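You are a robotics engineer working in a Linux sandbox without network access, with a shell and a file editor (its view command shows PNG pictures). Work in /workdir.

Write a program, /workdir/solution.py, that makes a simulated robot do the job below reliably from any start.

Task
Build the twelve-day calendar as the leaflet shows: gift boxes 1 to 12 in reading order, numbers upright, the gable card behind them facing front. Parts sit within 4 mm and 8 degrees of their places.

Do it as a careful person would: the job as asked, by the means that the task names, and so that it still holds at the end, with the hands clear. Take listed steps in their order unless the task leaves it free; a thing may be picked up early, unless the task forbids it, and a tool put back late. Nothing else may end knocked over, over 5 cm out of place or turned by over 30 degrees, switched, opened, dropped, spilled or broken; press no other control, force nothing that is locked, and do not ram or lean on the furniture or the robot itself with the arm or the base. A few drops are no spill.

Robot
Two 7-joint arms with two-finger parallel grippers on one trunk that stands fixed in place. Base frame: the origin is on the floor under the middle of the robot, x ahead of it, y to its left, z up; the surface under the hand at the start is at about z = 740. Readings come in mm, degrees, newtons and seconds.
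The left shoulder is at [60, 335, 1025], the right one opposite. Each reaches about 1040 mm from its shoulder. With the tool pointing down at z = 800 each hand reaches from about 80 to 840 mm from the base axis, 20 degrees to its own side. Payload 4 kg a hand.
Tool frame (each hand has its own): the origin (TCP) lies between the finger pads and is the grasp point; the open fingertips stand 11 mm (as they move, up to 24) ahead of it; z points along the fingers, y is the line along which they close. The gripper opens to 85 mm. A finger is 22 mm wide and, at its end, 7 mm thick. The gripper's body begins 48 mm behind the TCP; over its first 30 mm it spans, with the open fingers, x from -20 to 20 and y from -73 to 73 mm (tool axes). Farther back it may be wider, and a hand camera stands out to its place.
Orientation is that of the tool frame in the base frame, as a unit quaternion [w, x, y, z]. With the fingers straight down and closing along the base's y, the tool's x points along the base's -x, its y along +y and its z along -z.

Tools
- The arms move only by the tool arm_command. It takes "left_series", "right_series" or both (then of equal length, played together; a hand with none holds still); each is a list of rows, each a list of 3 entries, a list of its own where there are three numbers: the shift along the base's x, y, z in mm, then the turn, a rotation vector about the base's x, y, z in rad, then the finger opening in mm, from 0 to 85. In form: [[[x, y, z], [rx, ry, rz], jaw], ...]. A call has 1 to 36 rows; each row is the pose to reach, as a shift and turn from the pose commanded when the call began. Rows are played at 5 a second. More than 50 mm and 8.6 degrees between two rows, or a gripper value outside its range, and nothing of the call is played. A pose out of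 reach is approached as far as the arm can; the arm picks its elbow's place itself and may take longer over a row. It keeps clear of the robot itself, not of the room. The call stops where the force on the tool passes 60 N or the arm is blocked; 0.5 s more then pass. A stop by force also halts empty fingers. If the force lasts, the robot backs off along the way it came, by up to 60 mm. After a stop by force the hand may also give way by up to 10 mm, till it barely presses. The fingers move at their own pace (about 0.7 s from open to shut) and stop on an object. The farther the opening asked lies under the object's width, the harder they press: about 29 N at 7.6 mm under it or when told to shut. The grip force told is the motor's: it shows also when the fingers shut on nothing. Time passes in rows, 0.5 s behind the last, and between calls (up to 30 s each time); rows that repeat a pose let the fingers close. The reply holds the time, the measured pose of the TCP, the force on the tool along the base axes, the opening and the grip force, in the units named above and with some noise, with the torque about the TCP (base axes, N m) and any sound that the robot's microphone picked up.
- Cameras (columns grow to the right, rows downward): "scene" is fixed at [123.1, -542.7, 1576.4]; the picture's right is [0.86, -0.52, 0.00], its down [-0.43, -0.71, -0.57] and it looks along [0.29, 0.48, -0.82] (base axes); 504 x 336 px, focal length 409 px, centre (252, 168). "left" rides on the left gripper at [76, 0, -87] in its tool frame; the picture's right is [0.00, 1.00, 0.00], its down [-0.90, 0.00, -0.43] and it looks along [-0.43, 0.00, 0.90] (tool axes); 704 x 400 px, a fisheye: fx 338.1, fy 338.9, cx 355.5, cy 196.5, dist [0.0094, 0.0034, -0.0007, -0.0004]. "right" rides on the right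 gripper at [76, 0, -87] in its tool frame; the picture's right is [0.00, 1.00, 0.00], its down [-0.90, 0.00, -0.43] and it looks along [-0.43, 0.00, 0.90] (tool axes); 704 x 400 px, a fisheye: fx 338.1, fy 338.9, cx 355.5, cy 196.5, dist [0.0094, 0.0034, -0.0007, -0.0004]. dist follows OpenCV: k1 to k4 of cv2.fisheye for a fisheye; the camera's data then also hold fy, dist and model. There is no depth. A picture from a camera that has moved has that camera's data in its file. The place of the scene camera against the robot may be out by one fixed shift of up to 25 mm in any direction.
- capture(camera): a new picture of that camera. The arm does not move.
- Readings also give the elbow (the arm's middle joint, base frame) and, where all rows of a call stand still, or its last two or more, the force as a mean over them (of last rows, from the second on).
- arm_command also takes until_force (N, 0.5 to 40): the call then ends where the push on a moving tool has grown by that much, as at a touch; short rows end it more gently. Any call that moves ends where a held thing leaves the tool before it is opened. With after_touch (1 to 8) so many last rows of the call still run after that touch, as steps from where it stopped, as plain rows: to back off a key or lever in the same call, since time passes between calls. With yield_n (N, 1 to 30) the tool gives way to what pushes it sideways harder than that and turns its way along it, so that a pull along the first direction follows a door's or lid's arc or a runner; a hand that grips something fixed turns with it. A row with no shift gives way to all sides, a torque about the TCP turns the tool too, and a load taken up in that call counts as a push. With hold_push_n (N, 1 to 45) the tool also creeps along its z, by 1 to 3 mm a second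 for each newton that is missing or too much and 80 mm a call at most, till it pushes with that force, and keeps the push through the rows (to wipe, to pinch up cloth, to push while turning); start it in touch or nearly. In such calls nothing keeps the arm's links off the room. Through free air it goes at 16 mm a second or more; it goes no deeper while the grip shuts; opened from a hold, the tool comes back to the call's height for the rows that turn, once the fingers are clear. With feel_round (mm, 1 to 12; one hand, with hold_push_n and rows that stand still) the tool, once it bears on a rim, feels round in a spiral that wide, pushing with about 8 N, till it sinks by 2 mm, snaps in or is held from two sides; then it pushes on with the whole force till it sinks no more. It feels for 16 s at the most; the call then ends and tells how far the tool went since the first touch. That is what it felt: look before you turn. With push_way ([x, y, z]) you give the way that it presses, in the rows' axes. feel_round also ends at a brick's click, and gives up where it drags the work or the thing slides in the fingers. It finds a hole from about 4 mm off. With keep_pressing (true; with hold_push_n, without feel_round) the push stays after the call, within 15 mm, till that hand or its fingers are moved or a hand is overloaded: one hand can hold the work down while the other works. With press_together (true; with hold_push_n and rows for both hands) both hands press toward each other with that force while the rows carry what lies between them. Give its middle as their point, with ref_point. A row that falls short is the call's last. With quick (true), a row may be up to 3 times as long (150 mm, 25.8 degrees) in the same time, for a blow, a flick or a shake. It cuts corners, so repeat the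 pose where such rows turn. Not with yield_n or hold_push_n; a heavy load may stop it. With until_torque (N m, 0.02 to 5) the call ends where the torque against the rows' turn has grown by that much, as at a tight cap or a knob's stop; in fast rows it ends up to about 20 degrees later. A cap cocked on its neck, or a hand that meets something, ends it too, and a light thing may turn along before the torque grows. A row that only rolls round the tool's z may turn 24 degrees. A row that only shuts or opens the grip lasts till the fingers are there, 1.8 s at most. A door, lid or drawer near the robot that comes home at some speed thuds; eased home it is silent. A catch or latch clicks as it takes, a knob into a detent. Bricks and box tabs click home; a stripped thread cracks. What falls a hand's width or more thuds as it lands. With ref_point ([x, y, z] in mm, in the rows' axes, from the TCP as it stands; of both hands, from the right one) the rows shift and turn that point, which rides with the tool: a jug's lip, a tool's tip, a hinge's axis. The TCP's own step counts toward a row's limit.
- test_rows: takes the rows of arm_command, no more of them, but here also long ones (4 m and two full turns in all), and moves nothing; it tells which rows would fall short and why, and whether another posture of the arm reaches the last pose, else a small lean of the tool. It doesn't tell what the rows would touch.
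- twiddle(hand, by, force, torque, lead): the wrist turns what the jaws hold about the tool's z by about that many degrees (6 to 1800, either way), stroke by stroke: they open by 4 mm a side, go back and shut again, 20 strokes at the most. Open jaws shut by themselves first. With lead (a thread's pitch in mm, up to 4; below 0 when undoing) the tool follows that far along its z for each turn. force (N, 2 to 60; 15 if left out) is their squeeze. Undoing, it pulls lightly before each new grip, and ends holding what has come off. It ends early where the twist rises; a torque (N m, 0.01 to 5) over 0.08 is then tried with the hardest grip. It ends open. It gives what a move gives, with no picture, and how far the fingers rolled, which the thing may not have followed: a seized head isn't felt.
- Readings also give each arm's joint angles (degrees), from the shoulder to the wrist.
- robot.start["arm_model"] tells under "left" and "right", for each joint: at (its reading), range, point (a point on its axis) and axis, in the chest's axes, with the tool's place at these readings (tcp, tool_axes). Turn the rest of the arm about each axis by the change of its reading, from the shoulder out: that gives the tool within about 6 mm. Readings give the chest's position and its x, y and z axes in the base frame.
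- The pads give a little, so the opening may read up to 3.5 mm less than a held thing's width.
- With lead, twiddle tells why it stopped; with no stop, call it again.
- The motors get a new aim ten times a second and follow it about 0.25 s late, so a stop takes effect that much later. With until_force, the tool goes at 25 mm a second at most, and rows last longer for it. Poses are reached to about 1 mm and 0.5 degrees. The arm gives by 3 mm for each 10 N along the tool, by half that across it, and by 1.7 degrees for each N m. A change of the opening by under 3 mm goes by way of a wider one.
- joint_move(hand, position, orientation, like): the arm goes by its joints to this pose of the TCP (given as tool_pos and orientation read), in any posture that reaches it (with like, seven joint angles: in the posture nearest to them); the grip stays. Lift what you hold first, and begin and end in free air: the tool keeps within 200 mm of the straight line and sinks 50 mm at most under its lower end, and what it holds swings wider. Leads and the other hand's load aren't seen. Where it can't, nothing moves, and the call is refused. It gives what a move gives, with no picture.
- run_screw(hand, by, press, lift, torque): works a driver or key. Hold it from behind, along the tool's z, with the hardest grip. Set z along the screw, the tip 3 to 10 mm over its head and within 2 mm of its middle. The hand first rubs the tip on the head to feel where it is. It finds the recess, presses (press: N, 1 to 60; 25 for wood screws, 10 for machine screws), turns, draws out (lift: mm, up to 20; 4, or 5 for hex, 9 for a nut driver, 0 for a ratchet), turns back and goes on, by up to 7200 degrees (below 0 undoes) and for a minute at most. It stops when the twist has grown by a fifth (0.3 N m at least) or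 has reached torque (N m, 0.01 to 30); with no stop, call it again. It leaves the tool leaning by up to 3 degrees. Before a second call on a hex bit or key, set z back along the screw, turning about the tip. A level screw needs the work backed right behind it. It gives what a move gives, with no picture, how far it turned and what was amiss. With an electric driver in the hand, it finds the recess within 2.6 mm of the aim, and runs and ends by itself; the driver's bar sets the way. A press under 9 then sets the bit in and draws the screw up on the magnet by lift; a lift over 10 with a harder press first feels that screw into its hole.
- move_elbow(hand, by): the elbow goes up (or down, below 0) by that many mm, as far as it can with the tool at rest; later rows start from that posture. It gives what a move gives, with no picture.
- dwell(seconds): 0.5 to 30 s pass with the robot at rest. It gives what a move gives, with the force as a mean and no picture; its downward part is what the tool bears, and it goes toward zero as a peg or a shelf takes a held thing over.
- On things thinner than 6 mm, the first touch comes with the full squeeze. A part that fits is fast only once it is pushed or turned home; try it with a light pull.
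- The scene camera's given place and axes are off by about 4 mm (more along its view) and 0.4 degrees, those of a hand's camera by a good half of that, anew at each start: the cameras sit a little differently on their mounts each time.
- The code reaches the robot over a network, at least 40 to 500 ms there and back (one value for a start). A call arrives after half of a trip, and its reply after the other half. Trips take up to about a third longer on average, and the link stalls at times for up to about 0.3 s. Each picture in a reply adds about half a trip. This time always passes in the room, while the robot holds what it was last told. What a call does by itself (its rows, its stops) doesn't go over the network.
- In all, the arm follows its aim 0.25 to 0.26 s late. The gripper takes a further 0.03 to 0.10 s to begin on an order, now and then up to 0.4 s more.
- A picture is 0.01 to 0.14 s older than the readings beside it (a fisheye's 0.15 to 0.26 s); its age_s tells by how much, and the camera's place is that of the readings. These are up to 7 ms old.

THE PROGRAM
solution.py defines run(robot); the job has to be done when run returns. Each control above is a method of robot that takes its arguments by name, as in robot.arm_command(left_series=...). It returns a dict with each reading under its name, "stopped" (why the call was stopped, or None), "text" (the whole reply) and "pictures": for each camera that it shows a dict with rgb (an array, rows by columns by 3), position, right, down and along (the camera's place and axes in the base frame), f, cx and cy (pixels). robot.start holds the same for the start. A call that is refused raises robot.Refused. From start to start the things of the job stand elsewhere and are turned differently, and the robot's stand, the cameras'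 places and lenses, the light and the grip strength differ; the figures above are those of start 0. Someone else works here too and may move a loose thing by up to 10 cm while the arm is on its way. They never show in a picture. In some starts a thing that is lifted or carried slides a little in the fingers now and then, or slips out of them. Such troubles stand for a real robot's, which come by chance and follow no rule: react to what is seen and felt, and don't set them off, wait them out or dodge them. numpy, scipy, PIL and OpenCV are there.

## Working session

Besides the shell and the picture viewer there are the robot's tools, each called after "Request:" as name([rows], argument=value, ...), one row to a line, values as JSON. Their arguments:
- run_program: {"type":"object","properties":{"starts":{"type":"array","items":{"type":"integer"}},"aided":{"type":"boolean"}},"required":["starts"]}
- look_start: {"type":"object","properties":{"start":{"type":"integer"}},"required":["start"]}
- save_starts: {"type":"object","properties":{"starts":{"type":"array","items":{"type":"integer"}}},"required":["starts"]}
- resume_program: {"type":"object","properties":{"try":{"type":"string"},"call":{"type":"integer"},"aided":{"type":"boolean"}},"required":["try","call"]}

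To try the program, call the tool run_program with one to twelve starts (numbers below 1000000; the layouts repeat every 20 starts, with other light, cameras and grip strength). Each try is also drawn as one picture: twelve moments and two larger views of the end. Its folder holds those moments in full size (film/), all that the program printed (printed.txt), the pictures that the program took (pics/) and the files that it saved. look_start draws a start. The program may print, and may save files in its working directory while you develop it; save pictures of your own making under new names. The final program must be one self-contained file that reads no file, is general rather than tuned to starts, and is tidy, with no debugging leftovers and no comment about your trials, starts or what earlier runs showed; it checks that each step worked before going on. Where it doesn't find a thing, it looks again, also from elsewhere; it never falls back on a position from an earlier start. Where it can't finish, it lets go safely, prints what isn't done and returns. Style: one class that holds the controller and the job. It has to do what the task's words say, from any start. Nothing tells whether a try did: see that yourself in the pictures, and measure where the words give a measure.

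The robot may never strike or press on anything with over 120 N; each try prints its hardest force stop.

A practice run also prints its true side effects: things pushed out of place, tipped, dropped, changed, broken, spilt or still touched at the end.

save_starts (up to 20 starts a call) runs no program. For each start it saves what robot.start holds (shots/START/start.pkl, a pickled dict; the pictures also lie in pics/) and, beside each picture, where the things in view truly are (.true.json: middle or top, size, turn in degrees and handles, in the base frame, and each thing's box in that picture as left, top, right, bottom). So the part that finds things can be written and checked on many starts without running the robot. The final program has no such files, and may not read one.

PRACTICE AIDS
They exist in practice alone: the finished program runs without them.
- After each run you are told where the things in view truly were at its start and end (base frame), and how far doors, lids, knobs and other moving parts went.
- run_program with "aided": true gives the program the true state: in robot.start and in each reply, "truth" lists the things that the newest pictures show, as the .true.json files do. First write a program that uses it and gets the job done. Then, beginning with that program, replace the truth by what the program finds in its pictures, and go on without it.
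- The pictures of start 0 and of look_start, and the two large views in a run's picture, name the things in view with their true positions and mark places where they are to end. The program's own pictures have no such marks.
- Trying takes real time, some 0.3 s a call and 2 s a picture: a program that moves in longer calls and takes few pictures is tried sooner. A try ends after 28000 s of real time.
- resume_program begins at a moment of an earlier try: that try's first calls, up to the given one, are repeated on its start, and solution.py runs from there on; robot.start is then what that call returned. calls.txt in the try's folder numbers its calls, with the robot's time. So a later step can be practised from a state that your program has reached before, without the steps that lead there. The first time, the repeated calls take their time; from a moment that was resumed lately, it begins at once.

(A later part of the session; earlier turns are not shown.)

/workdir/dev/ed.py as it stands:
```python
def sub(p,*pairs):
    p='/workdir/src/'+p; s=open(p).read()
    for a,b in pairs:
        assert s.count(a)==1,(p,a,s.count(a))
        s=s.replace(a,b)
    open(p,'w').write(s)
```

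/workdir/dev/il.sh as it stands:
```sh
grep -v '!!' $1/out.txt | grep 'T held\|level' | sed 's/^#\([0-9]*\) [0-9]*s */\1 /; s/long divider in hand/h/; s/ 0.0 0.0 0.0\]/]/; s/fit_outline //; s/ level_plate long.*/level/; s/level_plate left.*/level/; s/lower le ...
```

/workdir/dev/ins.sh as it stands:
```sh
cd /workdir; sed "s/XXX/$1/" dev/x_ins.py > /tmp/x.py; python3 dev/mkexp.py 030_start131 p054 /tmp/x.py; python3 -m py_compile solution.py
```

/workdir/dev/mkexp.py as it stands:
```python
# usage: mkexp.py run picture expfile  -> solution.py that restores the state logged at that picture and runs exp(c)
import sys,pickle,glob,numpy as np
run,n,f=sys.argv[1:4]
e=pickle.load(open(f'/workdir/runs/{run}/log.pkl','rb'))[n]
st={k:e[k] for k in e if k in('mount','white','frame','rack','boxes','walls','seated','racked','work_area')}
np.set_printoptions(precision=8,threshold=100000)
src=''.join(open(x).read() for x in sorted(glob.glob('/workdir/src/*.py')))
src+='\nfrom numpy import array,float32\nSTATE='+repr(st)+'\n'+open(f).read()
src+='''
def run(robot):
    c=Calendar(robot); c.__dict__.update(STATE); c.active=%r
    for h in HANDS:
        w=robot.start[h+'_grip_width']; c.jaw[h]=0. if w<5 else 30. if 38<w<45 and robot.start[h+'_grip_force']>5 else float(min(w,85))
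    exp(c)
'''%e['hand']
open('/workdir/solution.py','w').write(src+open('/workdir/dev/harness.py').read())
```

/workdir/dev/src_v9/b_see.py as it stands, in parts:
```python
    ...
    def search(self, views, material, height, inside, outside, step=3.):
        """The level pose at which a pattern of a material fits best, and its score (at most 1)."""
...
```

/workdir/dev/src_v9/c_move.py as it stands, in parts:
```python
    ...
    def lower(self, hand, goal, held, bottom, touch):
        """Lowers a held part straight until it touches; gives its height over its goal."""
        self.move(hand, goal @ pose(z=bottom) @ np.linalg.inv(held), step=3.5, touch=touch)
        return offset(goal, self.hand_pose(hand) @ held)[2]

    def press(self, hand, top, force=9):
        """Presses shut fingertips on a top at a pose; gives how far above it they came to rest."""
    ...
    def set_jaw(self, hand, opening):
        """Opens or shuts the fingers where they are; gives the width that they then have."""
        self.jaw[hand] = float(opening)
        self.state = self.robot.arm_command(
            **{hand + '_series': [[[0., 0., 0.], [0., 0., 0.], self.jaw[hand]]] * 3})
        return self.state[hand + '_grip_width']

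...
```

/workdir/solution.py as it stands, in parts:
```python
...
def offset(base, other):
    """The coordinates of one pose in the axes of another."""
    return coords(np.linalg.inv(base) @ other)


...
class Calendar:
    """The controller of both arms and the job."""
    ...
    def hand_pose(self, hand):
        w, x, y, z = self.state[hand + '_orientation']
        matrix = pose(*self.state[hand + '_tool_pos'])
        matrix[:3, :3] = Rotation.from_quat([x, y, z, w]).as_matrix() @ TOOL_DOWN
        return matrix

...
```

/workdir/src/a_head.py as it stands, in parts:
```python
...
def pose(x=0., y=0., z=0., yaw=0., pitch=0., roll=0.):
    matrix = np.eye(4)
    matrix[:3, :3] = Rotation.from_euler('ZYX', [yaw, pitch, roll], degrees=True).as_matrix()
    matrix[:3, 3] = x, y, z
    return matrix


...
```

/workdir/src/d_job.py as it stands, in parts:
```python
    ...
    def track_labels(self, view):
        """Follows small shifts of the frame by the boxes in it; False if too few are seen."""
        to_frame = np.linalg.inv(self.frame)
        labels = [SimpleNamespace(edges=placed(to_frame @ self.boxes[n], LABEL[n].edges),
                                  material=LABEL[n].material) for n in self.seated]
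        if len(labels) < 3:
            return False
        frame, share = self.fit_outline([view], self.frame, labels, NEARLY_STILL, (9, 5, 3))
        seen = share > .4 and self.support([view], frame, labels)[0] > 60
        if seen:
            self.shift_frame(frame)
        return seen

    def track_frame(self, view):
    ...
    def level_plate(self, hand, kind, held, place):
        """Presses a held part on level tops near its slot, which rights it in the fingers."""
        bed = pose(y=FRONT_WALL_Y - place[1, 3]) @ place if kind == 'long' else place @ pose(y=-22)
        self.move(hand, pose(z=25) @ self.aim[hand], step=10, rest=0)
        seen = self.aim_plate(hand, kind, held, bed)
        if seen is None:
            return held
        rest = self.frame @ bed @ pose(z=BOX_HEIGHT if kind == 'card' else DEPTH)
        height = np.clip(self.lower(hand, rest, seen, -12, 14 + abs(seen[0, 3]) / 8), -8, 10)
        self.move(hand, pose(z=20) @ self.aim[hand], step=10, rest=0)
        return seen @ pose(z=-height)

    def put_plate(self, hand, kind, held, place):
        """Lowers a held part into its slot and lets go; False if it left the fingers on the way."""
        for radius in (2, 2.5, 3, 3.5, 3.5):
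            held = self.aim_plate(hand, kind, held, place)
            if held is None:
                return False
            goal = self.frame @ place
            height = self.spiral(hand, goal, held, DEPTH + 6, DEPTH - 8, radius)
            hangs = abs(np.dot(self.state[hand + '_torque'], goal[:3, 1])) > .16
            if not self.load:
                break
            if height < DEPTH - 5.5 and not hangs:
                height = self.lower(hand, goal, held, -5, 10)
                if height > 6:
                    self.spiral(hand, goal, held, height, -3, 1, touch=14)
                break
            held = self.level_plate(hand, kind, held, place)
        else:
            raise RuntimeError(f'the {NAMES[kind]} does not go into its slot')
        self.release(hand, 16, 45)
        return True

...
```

```bash
cd /workdir; bash dev/il.sh runs/038_start131
```

```text
2 h [67.6 0.1 -27.8] in frame [-1.7 -31.0 71.0] yaw 0.00 tilt 0 frame err [-2.3 -0.3 -0.1]
6 h [67.4 -0.4 -28.1] in frame [-0.5 -29.1 70.0] yaw 0.00 tilt 0 frame err [-2.9 0.3 0.2]
10 h [68.0 0.2 -27.9] in frame [-0.7 -31.1 71.0] yaw 0.00 tilt 0 frame err [-2.3 -1.1 0.4]
11 level
15 h [67.8 -0.1 -25.2] in frame [-0.4 -80.4 73.0] yaw -1.00 tilt 1 frame err [-2.2 -0.8 -0.6]
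16 lower (-12 22.78) -1.10
20 h [68.2 -0.1 -25.5] in frame [-0.3 -27.2 70.0] yaw -1.00 tilt 2 frame err [-1.0 1.5 -0.5]
24 h [68.1 -0.5 -24.9] in frame [0.4 -29.3 73.0] yaw 0.00 tilt 2 frame err [-0.7 -0.0 0.2]
28 h [68.2 0.1 -25.2] in frame [-2.4 -27.9 73.0] yaw 0.00 tilt 2 frame err [-3.0 0.8 0.2]
32 h [67.7 0.1 -25.4] in frame [1.4 -29.4 72.0] yaw 0.00 tilt 2 frame err [-1.2 -0.2 0.4]
36 h [68.4 -0.4 -25.6] in frame [-2.2 -30.0 73.0] yaw -1.00 tilt 2 frame err [-2.4 -1.1 -0.5]
37 level
41 h [68.3 -0.2 -24.5] in frame [-1.4 -81.6 74.0] yaw 0.00 tilt 2 frame err [-4.8 1.6 0.0]
42 lower (-12 22.76) 0.63
46 h [67.9 0.2 -24.8] in frame [3.9 -29.8 73.0] yaw 0.00 tilt 2 frame err [-1.2 0.5 0.5]
50 h [68.7 0.2 -24.6] in frame [-0.4 -28.2 75.0] yaw 1.00 tilt 2 frame err [-2.1 1.4 1.3]
54 h [67.9 -0.0 -24.3] in frame [-3.8 -26.7 74.0] yaw -1.00 tilt 3 frame err [-5.9 1.3 -0.4]
55 level
59 h [67.8 -0.4 -24.3] in frame [1.7 -81.0 75.0] yaw 0.00 tilt 3 frame err [-1.1 0.2 0.5]
60 lower (-12 22.77) -0.81
64 h [68.1 0.1 -24.3] in frame [5.7 -28.2 70.0] yaw -1.00 tilt 2 frame err [-1.0 1.4 -0.4]
65 level
69 h [69.0 -0.4 -24.5] in frame [-2.4 -82.8 74.0] yaw -2.00 tilt 2 frame err [-1.4 -1.4 -1.1]
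70 lower (-12 22.80) -0.21
74 h [68.0 -0.1 -24.6] in frame [-1.4 -25.1 75.0] yaw 0.00 tilt 3 frame err [-0.8 1.5 -0.1]
78 h [67.9 -0.6 -23.8] in frame [-1.6 -29.2 74.0] yaw -1.00 tilt 3 frame err [-2.6 -0.0 -0.5]
```

```bash
cd /workdir/dev; python3 - <<'E'
from ed import sub
sub('d_job.py',('''"""Presses a held part on level tops near its slot, which rights it in the fingers."""''','''"""Rests a held part on level tops near its slot and eases the grip, which rights it."""'''),
('''        height = np.clip(self.lower(hand, rest, seen, -12, 14 + abs(seen[0, 3]) / 8), -8, 10)
''','''        height = self.lower(hand, rest, seen, -12, 6)
        if self.state['stopped'] and height < 9:
            self.set_jaw(hand, 6.5)
            self.set_jaw(hand, 0)
            seen = seen @ pose(z=-height)
'''),('''        return seen @ pose(z=-height)
''','''        return seen
'''))
E
cd ..; bash dev/ins.sh spiral2
```

```text
(no output)
```

Request:
resume_program(try="030_start131", call=54, aided=true)

```text
start 131: the program ran to its end; ended at 336 s after 88 calls; force stops 0; side effects: days long1 is still touched; picture: runs/039_start131/film.png
truly, at the start (base frame, mm): calendar frame middle [487.0, -54.0, 764.0], turned -85.0 degrees; long divider middle [451.0, 204.0, 773.0], turned -89.0 degrees; long divider middle [501.0, 205.0, 773.0], turned -89.0 degrees; short divider middle [301.0, 202.0, 773.0], turned -89.0 degrees; short divider middle [351.0, 203.0, 773.0], turned -89.0 degrees; short divider middle [401.0, 203.0, 773.0], turned -89.0 degrees; gable card middle [551.0, 205.0, 812.0], turned -89.0 degrees; gift box middle [548.0, -305.0, 769.0], turned -94.0 degrees; gift box middle [389.0, -387.0, 769.0], turned -89.0 degrees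; gift box middle [305.0, -164.0, 769.0], turned 81.0 degrees; gift box middle [468.0, -306.0, 769.0], turned -90.0 degrees; gift box middle [303.0, -253.0, 769.0], turned -85.0 degrees; gift box middle [387.0, -227.0, 769.0], turned -91.0 degrees; gift box middle [568.0, -383.0, 769.0], turned 115.0 degrees; gift box middle [454.0, -370.0, 769.0], turned -111.0 degrees; gift box middle [388.0, -307.0, 769.0], turned -87.0 degrees
truly, at the end (base frame, mm): calendar frame middle [491.0, -63.0, 764.0], turned -83.0 degrees; long divider middle [510.0, -60.0, 767.0], turned -83.0 degrees; long divider middle [462.0, -67.0, 815.0], turned -83.0 degrees; short divider middle [300.0, 202.0, 773.0], turned -89.0 degrees; short divider middle [350.0, 203.0, 773.0], turned -89.0 degrees; short divider middle [400.0, 203.0, 773.0], turned -89.0 degrees; gable card middle [550.0, 205.0, 812.0], turned -89.0 degrees; gift box middle [548.0, -305.0, 769.0], turned -94.0 degrees; gift box middle [390.0, -387.0, 769.0], turned -89.0 degrees; gift box middle [305.0, -164.0, 769.0], turned 81.0 degrees; gift box middle [468.0, -306.0, 769.0], turned -90.0 degrees; gift box middle [303.0, -253.0, 769.0], turned -85.0 degrees; gift box middle [387.0, -227.0, 769.0], turned -91.0 degrees; gift box middle [569.0, -383.0, 769.0], turned 115.0 degrees; gift box middle [454.0, -370.0, 769.0], turned -111.0 degrees; gift box middle [388.0, -307.0, 769.0], turned -87.0 degrees
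[1.5 1.4 0. ] h 20.5 tq 0.02 ok | [-1.1 -2.  -0.2] h 21.9 tq 0.01 ok | [-0.5 -2.  -0.8] h 23.2 tq -0.46 FAIL | [ 2.5  0.7 -0.5] h 23.2 tq 0.04 ok | [-0.3  2.1  0.7] h 23.4 tq 0.05 ok | [ 1.7 -0.5 -0. ] h 22.0 tq -0.02 ok | [ 0.9 -1.9  0.1] h 21.7 tq -0.00 ok | [-1.1  1.7 -0.8] h 22.1 tq 0.05 ok | [ 0.9  1.6 -0.5] h 21.9 tq 0.02 ok | [ 2.   1.6 -0.9] h 20.9 tq -0.05 ok | [ 1.  -2.2  0. ] h 24.6 tq -0.43 FAIL | [-0.3 -1.3 -0.3] h 28.9 tq -0.00 FAIL | [ 1.5 -0.8 -0.6] h 26.1 tq -0.41 FAIL | [ 1.  -0.2  0.5] h 22.3 tq 0.03 ok | 
 spiral2 10 14
```

```bash
cd /workdir; bash dev/il.sh runs/039_start131
```

```text
2 h [67.8 0.1 -27.7] in frame [-1.7 -31.0 71.0] yaw 0.00 tilt 0 frame err [-2.3 -0.3 -0.1]
6 h [67.9 0.5 -27.6] in frame [-0.6 -30.1 71.0] yaw 0.00 tilt 0 frame err [-3.0 0.2 0.2]
10 h [67.9 0.3 -28.1] in frame [-0.8 -32.1 70.0] yaw 0.00 tilt 0 frame err [-2.4 -2.0 0.4]
11 level
15 h [67.3 -0.1 -25.6] in frame [-2.8 -80.3 73.0] yaw -1.00 tilt 2 frame err [-3.1 -0.9 -1.5]
16 lower (-12 6) -0.00
22 h [68.2 -0.2 -27.5] in frame [-1.4 -28.0 71.0] yaw 0.00 tilt 0 frame err [-1.5 0.2 -0.2]
26 h [68.3 -0.2 -27.5] in frame [2.0 -28.4 71.0] yaw 1.00 tilt 0 frame err [-0.3 0.6 0.8]
30 h [68.5 -0.1 -28.5] in frame [-1.3 -27.0 70.0] yaw -1.00 tilt 0 frame err [-2.8 2.4 -0.6]
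34 h [67.9 -0.1 -28.3] in frame [2.4 -29.5 71.0] yaw -1.00 tilt 0 frame err [0.2 -1.1 -0.1]
38 h [68.5 -0.2 -28.0] in frame [0.3 -30.3 71.0] yaw -1.00 tilt 1 frame err [-0.6 -1.7 -0.2]
42 h [68.3 0.1 -27.3] in frame [-2.0 -28.9 72.0] yaw 1.00 tilt 1 frame err [-4.2 0.4 1.2]
46 h [67.9 0.4 -27.2] in frame [0.8 -30.3 71.0] yaw 0.00 tilt 1 frame err [-0.5 0.0 0.4]
50 h [67.9 0.1 -27.1] in frame [1.5 -28.2 72.0] yaw 0.00 tilt 1 frame err [-0.8 0.4 0.8]
51 level
55 h [68.6 -0.6 -26.6] in frame [-3.6 -82.1 74.0] yaw -1.00 tilt 2 frame err [-2.0 -1.3 -0.9]
56 lower (-12 6) 1.20
62 h [68.5 0.4 -28.9] in frame [2.0 -28.4 73.0] yaw 0.00 tilt 0 frame err [-1.5 0.0 0.1]
63 level
67 h [69.3 -0.0 -29.0] in frame [-0.5 -81.4 69.0] yaw -1.00 tilt 0 frame err [-1.5 0.0 -0.0]
68 lower (-12 6) -0.20
74 h [69.0 0.3 -28.3] in frame [0.8 -30.3 70.0] yaw 0.00 tilt 0 frame err [-1.3 -0.4 0.4]
75 level
79 h [68.7 0.1 -27.6] in frame [-0.9 -81.5 69.0] yaw -2.00 tilt 1 frame err [-1.2 -0.5 -0.9]
80 lower (-12 6) 0.01
86 h [69.1 -0.0 -28.0] in frame [0.6 -28.3 69.0] yaw 0.00 tilt 1 frame err [-0.9 0.6 -0.3]
```

```bash
cd /workdir; bash dev/ins.sh slowzig
```

```text
(no output)
```

Request:
resume_program(try="030_start131", call=54, aided=true)

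```text
start 131: the program ran to its end; ended at 370 s after 102 calls; force stops 0; side effects: days long1 is still touched; picture: runs/040_start131/film.png
truly, at the start (base frame, mm): calendar frame middle [487.0, -54.0, 764.0], turned -85.0 degrees; long divider middle [451.0, 204.0, 773.0], turned -89.0 degrees; long divider middle [501.0, 205.0, 773.0], turned -89.0 degrees; short divider middle [301.0, 202.0, 773.0], turned -89.0 degrees; short divider middle [351.0, 203.0, 773.0], turned -89.0 degrees; short divider middle [401.0, 203.0, 773.0], turned -89.0 degrees; gable card middle [551.0, 205.0, 812.0], turned -89.0 degrees; gift box middle [548.0, -305.0, 769.0], turned -94.0 degrees; gift box middle [389.0, -387.0, 769.0], turned -89.0 degrees; gift box middle [305.0, -164.0, 769.0], turned 81.0 degrees; gift box middle [468.0, -306.0, 769.0], turned -90.0 degrees; gift box middle [303.0, -253.0, 769.0], turned -85.0 degrees; gift box middle [387.0, -227.0, 769.0], turned -91.0 degrees; gift box middle [568.0, -383.0, 769.0], turned 115.0 degrees; gift box middle [454.0, -370.0, 769.0], turned -111.0 degrees; gift box middle [388.0, -307.0, 769.0], turned -87.0 degrees
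truly, at the end (base frame, mm): calendar frame middle [492.0, -59.0, 764.0], turned -86.0 degrees; long divider middle [510.0, -57.0, 767.0], turned -86.0 degrees; long divider middle [463.0, -62.0, 814.0], turned -86.0 degrees; short divider middle [300.0, 202.0, 773.0], turned -89.0 degrees; short divider middle [350.0, 203.0, 773.0], turned -89.0 degrees; short divider middle [400.0, 203.0, 773.0], turned -89.0 degrees; gable card middle [550.0, 206.0, 812.0], turned -89.0 degrees; gift box middle [548.0, -305.0, 769.0], turned -94.0 degrees; gift box middle [390.0, -387.0, 769.0], turned -89.0 degrees; gift box middle [305.0, -164.0, 769.0], turned 81.0 degrees; gift box middle [468.0, -306.0, 769.0], turned -90.0 degrees; gift box middle [303.0, -253.0, 769.0], turned -85.0 degrees; gift box middle [387.0, -227.0, 769.0], turned -91.0 degrees; gift box middle [568.0, -383.0, 769.0], turned 115.0 degrees; gift box middle [454.0, -370.0, 769.0], turned -111.0 degrees; gift box middle [388.0, -307.0, 769.0], turned -87.0 degrees
[1.5 1.4 0. ] h 20.6 tq 0.02 ok | [-1.1 -2.  -0.2] h 23.9 tq -0.38 FAIL | [-0.5 -2.  -0.8] h 24.6 tq -0.36 FAIL | [ 2.5  0.7 -0.5] h 21.9 tq -0.01 ok | [-0.3  2.1  0.7] h 20.5 tq 0.01 ok | [ 1.7 -0.5 -0. ] h 22.0 tq 0.01 ok | [ 0.9 -1.9  0.1] h 23.4 tq -0.50 FAIL | [-1.1  1.7 -0.8] h 22.1 tq 0.05 ok | [ 0.9  1.6 -0.5] h 22.1 tq 0.03 ok | [ 2.   1.6 -0.9] h 21.4 tq -0.00 ok | [ 1.  -2.2  0. ] h 21.2 tq 0.05 ok | [-0.3 -1.3 -0.3] h 22.6 tq 0.02 ok | [ 1.5 -0.8 -0.6] h 22.9 tq -0.37 FAIL | [ 1.  -0.2  0.5] h 20.1 tq -0.01 ok | 
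 slowzig 10 14
```

```bash
cd /workdir; bash dev/ins.sh ellyaw
```

```text
(no output)
```

Request:
resume_program(try="030_start131", call=54, aided=true)

```text
start 131: the program ran to its end; ended at 343 s after 85 calls; force stops 0; side effects: days long1 is still touched; picture: runs/041_start131/film.png
truly, at the start (base frame, mm): calendar frame middle [487.0, -54.0, 764.0], turned -85.0 degrees; long divider middle [451.0, 204.0, 773.0], turned -89.0 degrees; long divider middle [501.0, 205.0, 773.0], turned -89.0 degrees; short divider middle [301.0, 202.0, 773.0], turned -89.0 degrees; short divider middle [351.0, 203.0, 773.0], turned -89.0 degrees; short divider middle [401.0, 203.0, 773.0], turned -89.0 degrees; gable card middle [551.0, 205.0, 812.0], turned -89.0 degrees; gift box middle [548.0, -305.0, 769.0], turned -94.0 degrees; gift box middle [389.0, -387.0, 769.0], turned -89.0 degrees; gift box middle [305.0, -164.0, 769.0], turned 81.0 degrees; gift box middle [468.0, -306.0, 769.0], turned -90.0 degrees; gift box middle [303.0, -253.0, 769.0], turned -85.0 degrees; gift box middle [387.0, -227.0, 769.0], turned -91.0 degrees; gift box middle [568.0, -383.0, 769.0], turned 115.0 degrees; gift box middle [454.0, -370.0, 769.0], turned -111.0 degrees; gift box middle [388.0, -307.0, 769.0], turned -87.0 degrees
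truly, at the end (base frame, mm): calendar frame middle [497.0, -64.0, 764.0], turned -85.0 degrees; long divider middle [516.0, -62.0, 767.0], turned -85.0 degrees; long divider middle [467.0, -66.0, 817.0], turned -85.0 degrees; short divider middle [300.0, 202.0, 773.0], turned -89.0 degrees; short divider middle [350.0, 203.0, 773.0], turned -89.0 degrees; short divider middle [400.0, 203.0, 773.0], turned -89.0 degrees; gable card middle [550.0, 205.0, 812.0], turned -89.0 degrees; gift box middle [548.0, -305.0, 769.0], turned -94.0 degrees; gift box middle [390.0, -387.0, 769.0], turned -89.0 degrees; gift box middle [305.0, -164.0, 769.0], turned 81.0 degrees; gift box middle [468.0, -306.0, 769.0], turned -90.0 degrees; gift box middle [303.0, -253.0, 769.0], turned -85.0 degrees; gift box middle [387.0, -227.0, 769.0], turned -91.0 degrees; gift box middle [569.0, -383.0, 769.0], turned 115.0 degrees; gift box middle [454.0, -370.0, 769.0], turned -111.0 degrees; gift box middle [388.0, -307.0, 769.0], turned -87.0 degrees
[1.5 1.4 0. ] h 20.6 tq 0.02 ok | [-1.1 -2.  -0.2] h 21.5 tq -0.00 ok | [-0.5 -2.  -0.8] h 28.0 tq -0.24 FAIL | [ 2.5  0.7 -0.5] h 21.1 tq 0.01 ok | [-0.3  2.1  0.7] h 20.9 tq 0.01 ok | [ 1.7 -0.5 -0. ] h 20.4 tq -0.02 ok | [ 0.9 -1.9  0.1] h 21.0 tq -0.00 ok | [-1.1  1.7 -0.8] h 22.6 tq -0.13 ok | [ 0.9  1.6 -0.5] h 22.4 tq 0.07 ok | [ 2.   1.6 -0.9] h 21.7 tq -0.18 FAIL | [ 1.  -2.2  0. ] h 21.9 tq -0.04 ok | [-0.3 -1.3 -0.3] h 21.9 tq 0.01 ok | [ 1.5 -0.8 -0.6] h 21.0 tq -0.01 ok | [ 1.  -0.2  0.5] h 22.3 tq 0.01 ok | 
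 ellyaw 12 14
```

```bash
cd /workdir/dev; python3 - <<'E'
from ed import sub
sub('d_job.py',("for radius in (2, 2.5, 3, 3.5, 3.5):\n            held = self.aim_plate","for radius in (2, 2.5, 3, 2.5, 3):\n            held = self.aim_plate"))
E
cd ..; cat > dev/x_miss.py <<'E'

_spiral = Calendar.spiral
_put = Calendar.put_plate
def _put2(self, *a):
    self._miss = True
    return _put(self, *a)
def _spiral2(self, hand, goal, held, *a, **k):
    if getattr(self, '_miss', False):
        self._miss = False
        s = np.random.default_rng(_G.calls).choice([-1, 1], 2)
        # one end over its slot, the other one off
        bad = goal @ pose(s[0] * 85) @ pose(yaw=2.6 * s[1]) @ pose(-s[0] * 85)
        _spiral(self, hand, bad, held, *a, **k)
        return offset(goal, self.hand_pose(hand) @ held)[2]
    return _spiral(self, hand, goal, held, *a, **k)
Calendar.put_plate, Calendar.spiral = _put2, _spiral2
E
cat src/*.py dev/harness.py dev/x_miss.py > solution.py; python3 -m py_compile solution.py; sed -n '/def level_plate/,/def seat_plate/p' src/d_job.py
```

```text
    def level_plate(self, hand, kind, held, place):
        """Rests a held part on level tops near its slot and eases the grip, which rights it."""
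        bed = pose(y=FRONT_WALL_Y - place[1, 3]) @ place if kind == 'long' else place @ pose(y=-22)
        self.move(hand, pose(z=25) @ self.aim[hand], step=10, rest=0)
        seen = self.aim_plate(hand, kind, held, bed)
        if seen is None:
            return held
        rest = self.frame @ bed @ pose(z=BOX_HEIGHT if kind == 'card' else DEPTH)
        height = self.lower(hand, rest, seen, -12, 6)
        if self.state['stopped'] and height < 9:
            self.set_jaw(hand, 6.5)
            self.set_jaw(hand, 0)
            seen = seen @ pose(z=-height)
        self.move(hand, pose(z=20) @ self.aim[hand], step=10, rest=0)
        return seen

    def put_plate(self, hand, kind, held, place):
        """Lowers a held part into its slot and lets go; False if it left the fingers on the way."""
        for radius in (2, 2.5, 3, 2.5, 3):
            held = self.aim_plate(hand, kind, held, place)
            if held is None:
                return False
            goal = self.frame @ place
            height = self.spiral(hand, goal, held, DEPTH + 6, DEPTH - 8, radius)
            hangs = abs(np.dot(self.state[hand + '_torque'], goal[:3, 1])) > .16
            if not self.load:
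                break
            if height < DEPTH - 5.5 and not hangs:
                height = self.lower(hand, goal, held, -5, 10)
                if height > 6:
                    self.spiral(hand, goal, held, height, -3, 1, touch=14)
                break
            held = self.level_plate(hand, kind, held, place)
        else:
            raise RuntimeError(f'the {NAMES[kind]} does not go into its slot')
        self.release(hand, 16, 45)
        return True

    def seat_plate(self, hand, kind, place):
```

Request:
run_program(starts=[43,48,54,57], aided=true)

```text
start 43: the program ran to its end; ended at 790 s after 423 calls; force stops 0; side effects: none; picture: runs/042_start43/film.png
truly, at the start (base frame, mm): calendar frame middle [561.0, -53.0, 764.0], turned 103.0 degrees; long divider middle [569.0, 189.0, 773.0], turned -93.0 degrees; long divider middle [619.0, 187.0, 773.0], turned -93.0 degrees; short divider middle [420.0, 196.0, 773.0], turned -93.0 degrees; short divider middle [470.0, 194.0, 773.0], turned -93.0 degrees; short divider middle [520.0, 191.0, 773.0], turned -93.0 degrees; gable card middle [669.0, 184.0, 812.0], turned -93.0 degrees; gift box middle [636.0, -325.0, 769.0], turned -98.0 degrees; gift box middle [472.0, -397.0, 769.0], turned -93.0 degrees; gift box middle [400.0, -119.0, 769.0], turned 2.0 degrees; gift box middle [571.0, -313.0, 769.0], turned 1.0 degrees; gift box middle [394.0, -258.0, 769.0], turned -89.0 degrees; gift box middle [480.0, -237.0, 769.0], turned -95.0 degrees; gift box middle [632.0, -405.0, 769.0], turned -180.0 degrees; gift box middle [557.0, -382.0, 769.0], turned 132.0 degrees; gift box middle [479.0, -298.0, 769.0], turned 70.0 degrees
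truly, at the end (base frame, mm): calendar frame middle [562.0, -57.0, 764.0], turned 103.0 degrees; long divider middle [543.0, -62.0, 767.0], turned -77.0 degrees; long divider middle [591.0, -51.0, 767.0], turned -77.0 degrees; short divider middle [556.0, -9.0, 767.0], turned -167.0 degrees; short divider middle [567.0, -56.0, 767.0], turned -167.0 degrees; short divider middle [578.0, -104.0, 767.0], turned -167.0 degrees; gable card middle [486.0, -74.0, 806.0], turned 103.0 degrees; gift box middle [535.0, -139.0, 775.0], turned 103.0 degrees; gift box middle [524.0, -91.0, 775.0], turned 103.0 degrees; gift box middle [514.0, -45.0, 775.0], turned 103.0 degrees; gift box middle [502.0, 4.0, 775.0], turned 103.0 degrees; gift box middle [584.0, -127.0, 775.0], turned 103.0 degrees; gift box middle [572.0, -79.0, 775.0], turned 104.0 degrees; gift box middle [562.0, -32.0, 775.0], turned 103.0 degrees; gift box middle [552.0, 14.0, 775.0], turned 103.0 degrees; gift box middle [631.0, -116.0, 775.0], turned 103.0 degrees
The calendar is built.

start 48: the program ran to its end; ended at 788 s after 423 calls; force stops 0; side effects: none; picture: runs/042_start48/film.png
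truly, at the start (base frame, mm): calendar frame middle [622.0, 21.0, 764.0], turned -89.0 degrees; long divider middle [601.0, 276.0, 773.0], turned -89.0 degrees; long divider middle [651.0, 277.0, 773.0], turned -89.0 degrees; short divider middle [451.0, 273.0, 773.0], turned -89.0 degrees; short divider middle [501.0, 274.0, 773.0], turned -89.0 degrees; short divider middle [551.0, 275.0, 773.0], turned -89.0 degrees; gable card middle [701.0, 278.0, 812.0], turned -89.0 degrees; gift box middle [693.0, -237.0, 769.0], turned 154.0 degrees; gift box middle [543.0, -315.0, 769.0], turned -89.0 degrees; gift box middle [445.0, -107.0, 769.0], turned -170.0 degrees; gift box middle [621.0, -234.0, 769.0], turned -90.0 degrees; gift box middle [455.0, -182.0, 769.0], turned -85.0 degrees; gift box middle [540.0, -155.0, 769.0], turned -91.0 degrees; gift box middle [703.0, -312.0, 769.0], turned -176.0 degrees; gift box middle [608.0, -330.0, 769.0], turned -137.0 degrees; gift box middle [541.0, -235.0, 769.0], turned -87.0 degrees
truly, at the end (base frame, mm): calendar frame middle [622.0, 21.0, 764.0], turned -88.0 degrees; long divider middle [640.0, 22.0, 767.0], turned -88.0 degrees; long divider middle [591.0, 21.0, 767.0], turned -88.0 degrees; short divider middle [618.0, -27.0, 767.0], turned -178.0 degrees; short divider middle [616.0, 21.0, 767.0], turned -178.0 degrees; short divider middle [614.0, 70.0, 767.0], turned -179.0 degrees; gable card middle [699.0, 24.0, 806.0], turned -89.0 degrees; gift box middle [664.0, 95.0, 775.0], turned -88.0 degrees; gift box middle [663.0, 49.0, 775.0], turned -87.0 degrees; gift box middle [666.0, -2.0, 775.0], turned -89.0 degrees; gift box middle [667.0, -50.0, 775.0], turned -88.0 degrees; gift box middle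 [614.0, 95.0, 775.0], turned -88.0 degrees; gift box middle [615.0, 46.0, 775.0], turned -87.0 degrees; gift box middle [617.0, -3.0, 775.0], turned -89.0 degrees; gift box middle [618.0, -52.0, 775.0], turned -87.0 degrees; gift box middle [564.0, 93.0, 775.0], turned -88.0 degrees
The calendar is built.

start 54: the program ran to its end; ended at 754 s after 409 calls; force stops 0; side effects: none; picture: runs/042_start54/film.png
truly, at the start (base frame, mm): calendar frame middle [536.0, 38.0, 764.0], turned -99.0 degrees; long divider middle [525.0, 271.0, 773.0], turned -91.0 degrees; long divider middle [575.0, 271.0, 773.0], turned -91.0 degrees; short divider middle [375.0, 273.0, 773.0], turned -91.0 degrees; short divider middle [425.0, 273.0, 773.0], turned -91.0 degrees; short divider middle [475.0, 272.0, 773.0], turned -91.0 degrees; gable card middle [625.0, 270.0, 812.0], turned -91.0 degrees; gift box middle [596.0, -237.0, 769.0], turned 5.0 degrees; gift box middle [448.0, -318.0, 769.0], turned -91.0 degrees; gift box middle [360.0, -71.0, 769.0], turned 34.0 degrees; gift box middle [529.0, -239.0, 769.0], turned -92.0 degrees; gift box middle [352.0, -173.0, 769.0], turned -72.0 degrees; gift box middle [450.0, -158.0, 769.0], turned -93.0 degrees; gift box middle [608.0, -320.0, 769.0], turned -178.0 degrees; gift box middle [528.0, -319.0, 769.0], turned -94.0 degrees; gift box middle [449.0, -238.0, 769.0], turned -89.0 degrees
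truly, at the end (base frame, mm): calendar frame middle [537.0, 35.0, 764.0], turned -99.0 degrees; long divider middle [555.0, 32.0, 767.0], turned -99.0 degrees; long divider middle [507.0, 40.0, 767.0], turned -99.0 degrees; short divider middle [523.0, -12.0, 767.0], turned 171.0 degrees; short divider middle [531.0, 36.0, 767.0], turned 171.0 degrees; short divider middle [539.0, 84.0, 767.0], turned 170.0 degrees; gable card middle [613.0, 22.0, 806.0], turned -99.0 degrees; gift box middle [593.0, 102.0, 775.0], turned -99.0 degrees; gift box middle [583.0, 53.0, 775.0], turned -100.0 degrees; gift box middle [575.0, 5.0, 775.0], turned -99.0 degrees; gift box middle [567.0, -45.0, 775.0], turned -100.0 degrees; gift box middle [542.0, 108.0, 775.0], turned -99.0 degrees; gift box middle [535.0, 61.0, 775.0], turned -100.0 degrees; gift box middle [526.0, 12.0, 775.0], turned -100.0 degrees; gift box middle [518.0, -37.0, 775.0], turned -99.0 degrees; gift box middle [496.0, 117.0, 775.0], turned -99.0 degrees
The calendar is built.

start 57: the program ran to its end; ended at 770 s after 407 calls; force stops 0; side effects: none; picture: runs/042_start57/film.png
truly, at the start (base frame, mm): calendar frame middle [527.0, 160.0, 764.0], turned 165.0 degrees; long divider middle [500.0, 394.0, 773.0], turned -89.0 degrees; long divider middle [550.0, 395.0, 773.0], turned -89.0 degrees; short divider middle [350.0, 390.0, 773.0], turned -89.0 degrees; short divider middle [400.0, 391.0, 773.0], turned -89.0 degrees; short divider middle [450.0, 393.0, 773.0], turned -89.0 degrees; gable card middle [600.0, 396.0, 812.0], turned -89.0 degrees; gift box middle [601.0, -114.0, 769.0], turned -94.0 degrees; gift box middle [443.0, -198.0, 769.0], turned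 -89.0 degrees; gift box middle [334.0, 14.0, 769.0], turned 118.0 degrees; gift box middle [505.0, -132.0, 769.0], turned 24.0 degrees; gift box middle [355.0, -65.0, 769.0], turned -85.0 degrees; gift box middle [440.0, -38.0, 769.0], turned -91.0 degrees; gift box middle [603.0, -194.0, 769.0], turned -176.0 degrees; gift box middle [523.0, -196.0, 769.0], turned -92.0 degrees; gift box middle [433.0, -136.0, 769.0], turned 75.0 degrees
truly, at the end (base frame, mm): calendar frame middle [531.0, 157.0, 764.0], turned 166.0 degrees; long divider middle [527.0, 139.0, 767.0], turned 166.0 degrees; long divider middle [539.0, 186.0, 767.0], turned 166.0 degrees; short divider middle [485.0, 175.0, 767.0], turned -104.0 degrees; short divider middle [533.0, 162.0, 767.0], turned -104.0 degrees; short divider middle [580.0, 150.0, 767.0], turned -104.0 degrees; gable card middle [511.0, 82.0, 806.0], turned 166.0 degrees; gift box middle [591.0, 97.0, 775.0], turned 165.0 degrees; gift box middle [544.0, 109.0, 775.0], turned 166.0 degrees; gift box middle [498.0, 121.0, 775.0], turned 166.0 degrees; gift box middle [449.0, 133.0, 775.0], turned 166.0 degrees; gift box middle [603.0, 144.0, 775.0], turned 165.0 degrees; gift box middle [557.0, 156.0, 775.0], turned 165.0 degrees; gift box middle [509.0, 169.0, 775.0], turned 164.0 degrees; gift box middle [462.0, 181.0, 775.0], turned 167.0 degrees; gift box middle [615.0, 191.0, 775.0], turned 166.0 degrees
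The calendar is built.
```

```bash
cd /workdir; for d in runs/042_*; do echo == $d; python3 - $d <<'E'
import sys,re
L=[l for l in open(sys.argv[1]+'/out.txt') if '!!' not in l]
out=[];on=False
for l in L:
    m=re.search(r's set_plate (\d)',l)
    if m: out.append('\nslot '+m.group(1)+':'); on=True
    elif 'set_box' in l: on=False
    elif on and 'T held' in l: out.append('t'+re.search(r'tilt (\d+)',l).group(1))
    elif on and 'lower level_plate' in l: out.append('LEVEL(%s)'%l.split()[-1])
    elif on and 'lower put_plate' in l: out.append('in(%s)'%l.split()[-1])
    elif on and 'lower press' in l: out.append('press(%s)'%l.split()[-1])
    elif on and ('overlook' in l or 'recover' in l): out.append(l.split()[2])
print(' '.join(out))
E
done; diff <(cat dev/src_v9/*.py) <(cat src/*.py)
```

```text
== runs/042_start43

slot 3: t0 t0 LEVEL(-0.65) t0 in(-0.21) press(-0.30) 
slot 4: t2 t2 LEVEL(0.65) t0 in(-0.92) press(-0.48) 
slot 2: t0 t1 LEVEL(0.10) t0 in(0.50) press(-0.31) 
slot 1: t0 t0 LEVEL(-0.20) t0 in(-0.10) press(-0.51) 
slot 0: t0 t0 LEVEL(0.10) t1 in(0.01) press(-0.21) 
slot 5: t1 t0 LEVEL(0.10) t0 in(-0.10) press(-1.19)
== runs/042_start48

slot 3: t0 t0 LEVEL(0.13) t0 in(-0.16) press(-0.39) 
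slot 4: t0 t0 LEVEL(-0.30) t0 in(-0.09) press(-0.32) 
slot 2: t0 t1 LEVEL(3.22) t0 in(0.18) press(0.10) 
slot 1: t0 t1 LEVEL(0.00) t0 in(-0.30) press(-0.20) 
slot 0: t0 t0 LEVEL(4.00) t0 in(0.21) press(-0.29) 
slot 5: t0 t0 LEVEL(0.11) t0 in(-0.31) press(-2.50)
== runs/042_start54

slot 3: t0 t1 LEVEL(-0.12) t0 in(0.05) press(-0.21) 
slot 4: t0 t0 LEVEL(-0.21) t0 in(0.31) press(-0.31) 
slot 2: t0 t0 LEVEL(-0.20) t0 in(0.00) press(-0.20) 
slot 1: t0 t1 LEVEL(0.00) t0 in(-0.60) press(-0.10) 
slot 0: t0 t4 LEVEL(2.30) t1 in(-0.01) press(-0.39) 
slot 5: t0 t0 LEVEL(-0.20) t0 in(0.20) press(-1.31)
== runs/042_start57

slot 3: t0 t3 LEVEL(-0.47) t0 in(0.28) press(-0.32) 
slot 4: t0 t2 LEVEL(0.02) t1 in(0.55) press(-0.20) 
slot 2: t0 t4 LEVEL(-0.30) t0 in(0.20) press(-0.30) 
slot 1: t0 t2 LEVEL(0.01) t0 in(-0.01) press(-0.40) 
slot 0: t0 t1 LEVEL(-0.09) t0 in(0.99) press(-0.51) 
slot 5: t0 t1 LEVEL(-0.20) t0 in(-0.10) press(-0.50)
37c37
< PITCH, GRID_Y, CARD_SLOT_Y = 49., -6., 77.5
---
> PITCH, GRID_Y, CARD_SLOT_Y, FRONT_WALL_Y = 49., -6., 77.5, -82.5
1168,1174c1168,1181
<         """Sets a held part on the level tops beside its slot, which rights it in the fingers."""
<         rest = self.frame @ place @ pose(0, -22, BOX_HEIGHT if kind == 'card' else DEPTH)
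<         above = rest @ pose(z=20) @ np.linalg.inv(held)
<         self.move(hand, self.at_height(self.aim[hand], above[2, 3]), above, step=10)
<         height = np.clip(self.lower(hand, rest, held, -8, 14), -6, 10)
<         self.move(hand, above, step=10)
<         return held @ pose(z=-height)
---
>         """Rests a held part on level tops near its slot and eases the grip, which rights it."""
>         bed = pose(y=FRONT_WALL_Y - place[1, 3]) @ place if kind == 'long' else place @ pose(y=-22)
>         self.move(hand, pose(z=25) @ self.aim[hand], step=10, rest=0)
>         seen = self.aim_plate(hand, kind, held, bed)
>         if seen is None:
>             return held
>         rest = self.frame @ bed @ pose(z=BOX_HEIGHT if kind == 'card' else DEPTH)
>         height = self.lower(hand, rest, seen, -12, 6)
>         if self.state['stopped'] and height < 9:
>             self.set_jaw(hand, 6.5)
>             self.set_jaw(hand, 0)
>             seen = seen @ pose(z=-height)
>         self.move(hand, pose(z=20) @ self.aim[hand], step=10, rest=0)
>         return seen
1178c1185
<         for radius in (2, 2.5, 3, 3.5, 3.5):
---
>         for radius in (2, 2.5, 3, 2.5, 3):
```

```bash
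cd /workdir; python3 - <<'E'
import glob,re,collections,numpy as np
C=collections.defaultdict(list)
for f in sorted(glob.glob('runs/0[1-4]*/out.txt')):
    cur=None
    for l in open(f):
        m=re.search(r's set_plate (\d)',l)
        if m: cur=int(m.group(1))
        elif 'set_box' in l: cur=None
        elif cur is not None and 'lower press' in l: C[cur==5].append((float(l.split()[-1]),f.split('/')[1]))
print('card',len(C[True]),sorted(C[True])[:14], sorted(C[True])[-3:])
print('div',len(C[False]),sorted(C[False])[:8], sorted(C[False])[-5:])
E
grep -A14 'set_plate 5' runs/042_start48/out.txt | tail -3 | cut -c1-200; tail -22 runs/042_start48/out.txt | cut -c1-220; cat src/f_rescue.py
```

```text
card 35 [(-2.5, '042_start48'), (-2.42, '013_start1'), (-2.19, '014_start27'), (-1.87, '014_start28'), (-1.59, '013_start14'), (-1.56, '030_start131'), (-1.41, '014_start30'), (-1.4, '014_start38'), (-1.31, '042_start54'), (-1.21, '022_start35'), (-1.21, '027_start64'), (-1.2, '014_start29'), (-1.19, '013_start19'), (-1.19, '042_start43')] [(-0.51, '014_start52'), (-0.5, '042_start57'), (-0.18, '013_start17')]
div 357 [(-1.43, '024_start41'), (-0.69, '021_start28'), (-0.61, '015_start56'), (-0.61, '026_start45'), (-0.61, '027_start64'), (-0.6, '013_start12'), (-0.6, '014_start26'), (-0.6, '022_start35')] [(0.11, '015_start56'), (0.61, '024_start41'), (10.0, '024_start41'), (11.7, '024_start41'), (20.09, '024_start41')]
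#403 749s   lower level_plate (-12 6) 0.11
#409 756s       T held gable card in hand [5.2 -0.4 -48.6] in frame [-1.3 78.1 120.0] yaw -1.00 tilt 0 frame err [-0.2 -1.3 -0.5]
#409 756s   fit_outline aim_plate [0.0 0.5 0.0 -0.1 0.0 0.0] 0.98
#418 779s   fit_outline inspect [0.2 0.1 0.3 -0.4 0.0 0.0] 0.98
#418 779s   fit_outline see_box_at [1.3 1.0 0.0 -0.2 0.0 0.0] 1.00
#418 779s   fit_outline see_box_at [-1.3 -0.9 0.0 1.1 0.0 0.0] 1.00
#418 779s   fit_outline see_box_at [0.2 0.7 0.0 -0.3 0.0 0.0] 1.00
#418 779s   fit_outline see_box_at [0.1 0.4 0.0 -0.3 0.0 0.0] 1.00
#418 779s   fit_outline see_box_at [-0.6 -0.5 0.0 -0.6 0.0 0.0] 0.53
#418 779s   see_box_at UNSEEN 5 0.78
#418 779s   fit_outline see_box_at [-0.6 -0.7 0.0 0.5 0.0 0.0] 0.74
#418 779s   see_box_at UNSEEN 6 0.28
#418 779s   fit_outline see_box_at [0.5 0.3 0.0 -0.7 0.0 0.0] 0.93
#418 779s   fit_outline see_box_at [-0.0 0.0 0.0 0.9 0.0 0.0] 1.00
#418 779s   fit_outline see_box_at [0.4 -0.7 0.0 -1.4 0.0 0.0] 1.00
#418 779s   fit_outline see_box_at [0.1 -0.3 0.0 0.5 0.0 0.0] 1.00
#418 779s   fit_outline see_box_at [0.4 0.3 0.0 -2.9 0.0 0.0] 1.00
#418 779s   fit_outline see_box_at [-0.6 0.4 0.0 -3.0 0.0 0.0] 1.00
#418 779s   fit_outline track_labels [0.0 0.0 0.0 -0.0 0.0 0.0] 0.95
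#418 779s   fit_outline track_frame [0.2 0.0 0.0 -0.1 0.0 0.0] 0.70
#420 781s   fit_outline inspect [-0.3 0.1 0.5 -0.0 0.0 0.0] 1.00
#420 781s   fit_outline see_box_at [-0.2 -0.2 0.0 0.1 0.0 0.0] 1.00
#420 781s   fit_outline see_box_at [-0.8 -0.7 0.0 1.2 0.0 0.0] 1.00
#420 781s   inspect ()
real time 1310 s
    # ------------------------------------------------------------------ recovering fallen parts

    def best_plan(self, plans, source, name):
        """The cheapest plan for a grip, with a dislike of places where the fingers have missed."""
        def cost(plan):
            at = (source @ plan.grip)[:3, 3]
            return plan.cost + 60 * sum(np.linalg.norm(at - miss) < 15 for miss in self.misses)

        best = min(plans, key=cost, default=None)
        if best is None:
            raise RuntimeError(f'{name} lies where the fingers cannot grip it')
        return best

    def upright_plans(self, hand, slot, source, place, heights):
        """Plans to pinch a part that has stayed on its lower edge."""
        kind = RACK_ORDER[slot]
        pinches = self.plate_options(hand, slot, source, place, PINCH_ALONG[kind],
                                     PINCH_DEPTH[kind])
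        for (cost, grip, turned), opening in product(pinches, (20, 12)):
            at = source @ grip
            if (tilt(source) < 55 and abs(self.twist(hand, at)) < WRIST_TURN
                    and self.hand_room(heights, at, opening) > 0):
                yield SimpleNamespace(cost=cost + tilt(at) / 2 - opening, hand=hand, grip=grip,
                                      width=3, opening=opening, turned=turned, meeting=None)

    def crosswise_grips(self, hand, kind, source, face, skew, heights):
        """Grips across a lying part, skewed against its face, as (cost, grip, width, opening)."""
        outline = np.transpose([(0, PLATE_OUTLINE[kind][-1][1]), PLATE_OUTLINE[kind][2]])
        for share, lean, play in product(np.linspace(-1, 1, 11), (0, 15, -15), (14, 9)):
            x = share * (outline[0, 1] - 10)
            span = np.interp(abs(x) - 11, *outline)
            width, drop = span * np.cos(np.radians(skew)), span * abs(np.sin(np.radians(skew))) / 2
            grip = (pose(x, 0, span / 2) @ face @ pose(pitch=lean, roll=skew)
                    @ pose(z=self.tip(width) - 5.5 - drop))
            at = source @ grip
            cost = self.strain(hand, at, 30) + tilt(at) / 2 + abs(lean) + 2 * abs(skew) - play
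            if cost < np.inf and tilt(at) < 50 and width + play <= 85:
                shortfall = max(2 - self.hand_room(heights, at, width + play), 0)
                if shortfall < 13:
                    yield cost + 8 * shortfall, grip, width, width + play

    def flat_plans(self, hand, slot, source, place, heights):
        """Plans to grip a lying part across its width and pass it on, which stands it up."""
        kind, taker = RACK_ORDER[slot], OTHER[hand]
        face = min((pose(yaw=yaw, roll=90 * SIDE[hand]) for yaw in (0, 180)),
                   key=lambda face: tilt(source @ face))
        middle = pose(z=PLATE_OUTLINE[kind][2][1] / 2)
        fingers = grid((0,), (0,), (-20, 70))
        for skew in (0, 12, -12, 26, -26):
            meeting = MEETING[hand] @ np.linalg.inv(middle @ face @ pose(roll=skew / 2))
            pinches = [option for option in self.plate_options(taker, slot, meeting, place,
                                                               PINCH_ALONG[kind], PINCH_DEPTH[kind])
                       if abs(self.twist(taker, meeting @ option[1])) < 90]
            for cost, grip, width, opening in self.crosswise_grips(hand, kind, source, face, skew,
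                                                                   heights):
                for more, pinch, turned in pinches:
                    gaps = (placed(pinch, fingers) - placed(grip, fingers))[:, 0]
                    if gaps.min() > 50 or gaps.max() < -50:
                        yield SimpleNamespace(cost=cost + more + 30, hand=hand, grip=grip,
                                              width=width, opening=opening, turned=turned,
                                              meeting=meeting, pinch=pinch)
                        break

    def recover_plate(self, slot, place):
        """Finds a fallen part and gets it upright into a hand; gives its place as turned."""
        kind, heights = RACK_ORDER[slot], self.relief()
        source = self.locate_plate(kind, heights)
        self.last_held = source[:3, 3]
        plans = [plan for hand, planner in product(HANDS, (self.upright_plans, self.flat_plans))
                 for plan in planner(hand, slot, source, place, heights)]
        plan = self.best_plan(plans, source, 'the ' + NAMES[kind])
        self.take(plan.hand, source, plan.grip, plan.width, plan.opening, PLATE[kind].corners)
        if self.load and plan.meeting is not None and self.hand_over(plan.meeting, plan.pinch, 3):
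            self.load.home = self.rack @ self.rack_place(slot) @ plan.pinch
        return plan.turned

    def cube_grip(self, side, lean=0):
        """A grip on a box, in the axes of its middle, from the side that a turn points out of."""
        return side @ pose(0, 0, CUBE - BOX_GRIP, 0, lean) @ pose(z=self.tip(BOX))

    def fallen_box_plans(self, middle, heights):
        """Plans to lift a fallen box; with a roll, it is passed on to bring its label upward."""
        sides = [side for side in CUBE_TURNS if tilt(middle @ side) < 55]
        for hand, side, lean, opening in product(HANDS, sides, (0, 14, -14, 28, -28), (60, 53)):
            grip = self.cube_grip(side, lean)
            at = middle @ grip
            cost = self.strain(hand, at, 30) + tilt(at) / 2 + abs(lean) - 2 * opening
            if cost == np.inf or self.hand_room(heights, at, opening) < 0:
                continue
            facing = {roll: round(SIDE[hand] * (pose(yaw=roll) @ side.T)[1, 2])
                      for roll in (0, 90, -90)}
            roll = max(facing, key=facing.get)
            if side[2, 2] > .5:
                roll = None
            elif lean == 0 and (facing[roll] > 0 or side[2, 2] < -.5):
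                cost += 50 - 30 * facing[roll]
            else:
                cost, roll = cost + 90, None
            yield SimpleNamespace(cost=cost, hand=hand, grip=grip, side=side, opening=opening,
                                  roll=roll)

    def lift_box(self, number, middle, heights):
        """Takes a fallen box into a hand, if it can; gives the side from which it is then held."""
        plan = self.best_plan(self.fallen_box_plans(middle, heights), middle, f'box {number}')
        self.last_held = middle[:3, 3]
        self.take(plan.hand, middle, plan.grip, CUBE_WIDTH, plan.opening,
                  block(CUBE, CUBE, CUBE, -CUBE))
        if not self.load or plan.roll is None:
            return plan.side
        meeting = MEETING[plan.hand] @ pose(yaw=plan.roll) @ plan.side.T
        side = np.linalg.inv(meeting) @ MEETING[OTHER[plan.hand]] @ pose(yaw=0 if plan.roll else 90)
        self.hand_over(meeting, self.cube_grip(side), CUBE_WIDTH)
        return side

    def stand_box(self, number, side, heights):
        """Puts a held box down on a free spot with one side up; gives the pose of its middle."""
        hand, grip = self.load.hand, np.linalg.inv(self.load.held)
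        rests = [spot @ pose(z=-BOX_HEIGHT / 2) @ side.T for spot in self.free_spots(number)]
        goal, obstacles = self.frame @ self.cell(number), self.obstacles(number)

        def cost(rest):
            room = np.linalg.norm(obstacles[:, :2] - rest[:2, 3], axis=1).min()
            return (self.strain(hand, rest @ grip, BOX_HOVER) + apart(rest, goal) / 20
                    - min(room, 60) + max(-SIDE[hand] * rest[1, 3], 0) / 10)

        for rest in sorted(rests, key=cost):
            if cost(rest) < np.inf and self.hand_room(heights, rest @ grip, 60) > 0:
                self.load.home = rest @ grip
                self.put_down()
                return rest
        raise RuntimeError(f'there is no free spot for box {number}')

    def recover_box(self, number, near):
        """Finds a fallen box and stands it on the mat, label up, unless it fell into its place."""
        for _ in range(6):
            heights = self.relief()
            middle, views = self.locate([BOX_FIGURE[number]], heights, near, f'box {number}')
            if any(self.count_seated(view, number) for view in views):
                return
            middle = self.label_side(views, middle, number)
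            in_frame = self.over(self.frame, middle[:3, 3], FRAME_X, FRAME_Y)
            if in_frame or middle[2, 3] > MAT_Z + CUBE + 5 or tilt(middle) > 6:
                side = self.lift_box(number, middle, heights)
                if not self.load:
                    near = self.last_held
                    continue
                middle = self.stand_box(number, side, heights)
            near = middle[:3, 3]
            if tilt(middle) <= 6:
                self.boxes[number] = pose(*near[:2], MAT_Z + BOX_HEIGHT, coords(middle)[3])
                return
        raise RuntimeError(f'box {number} could not be stood up')
```

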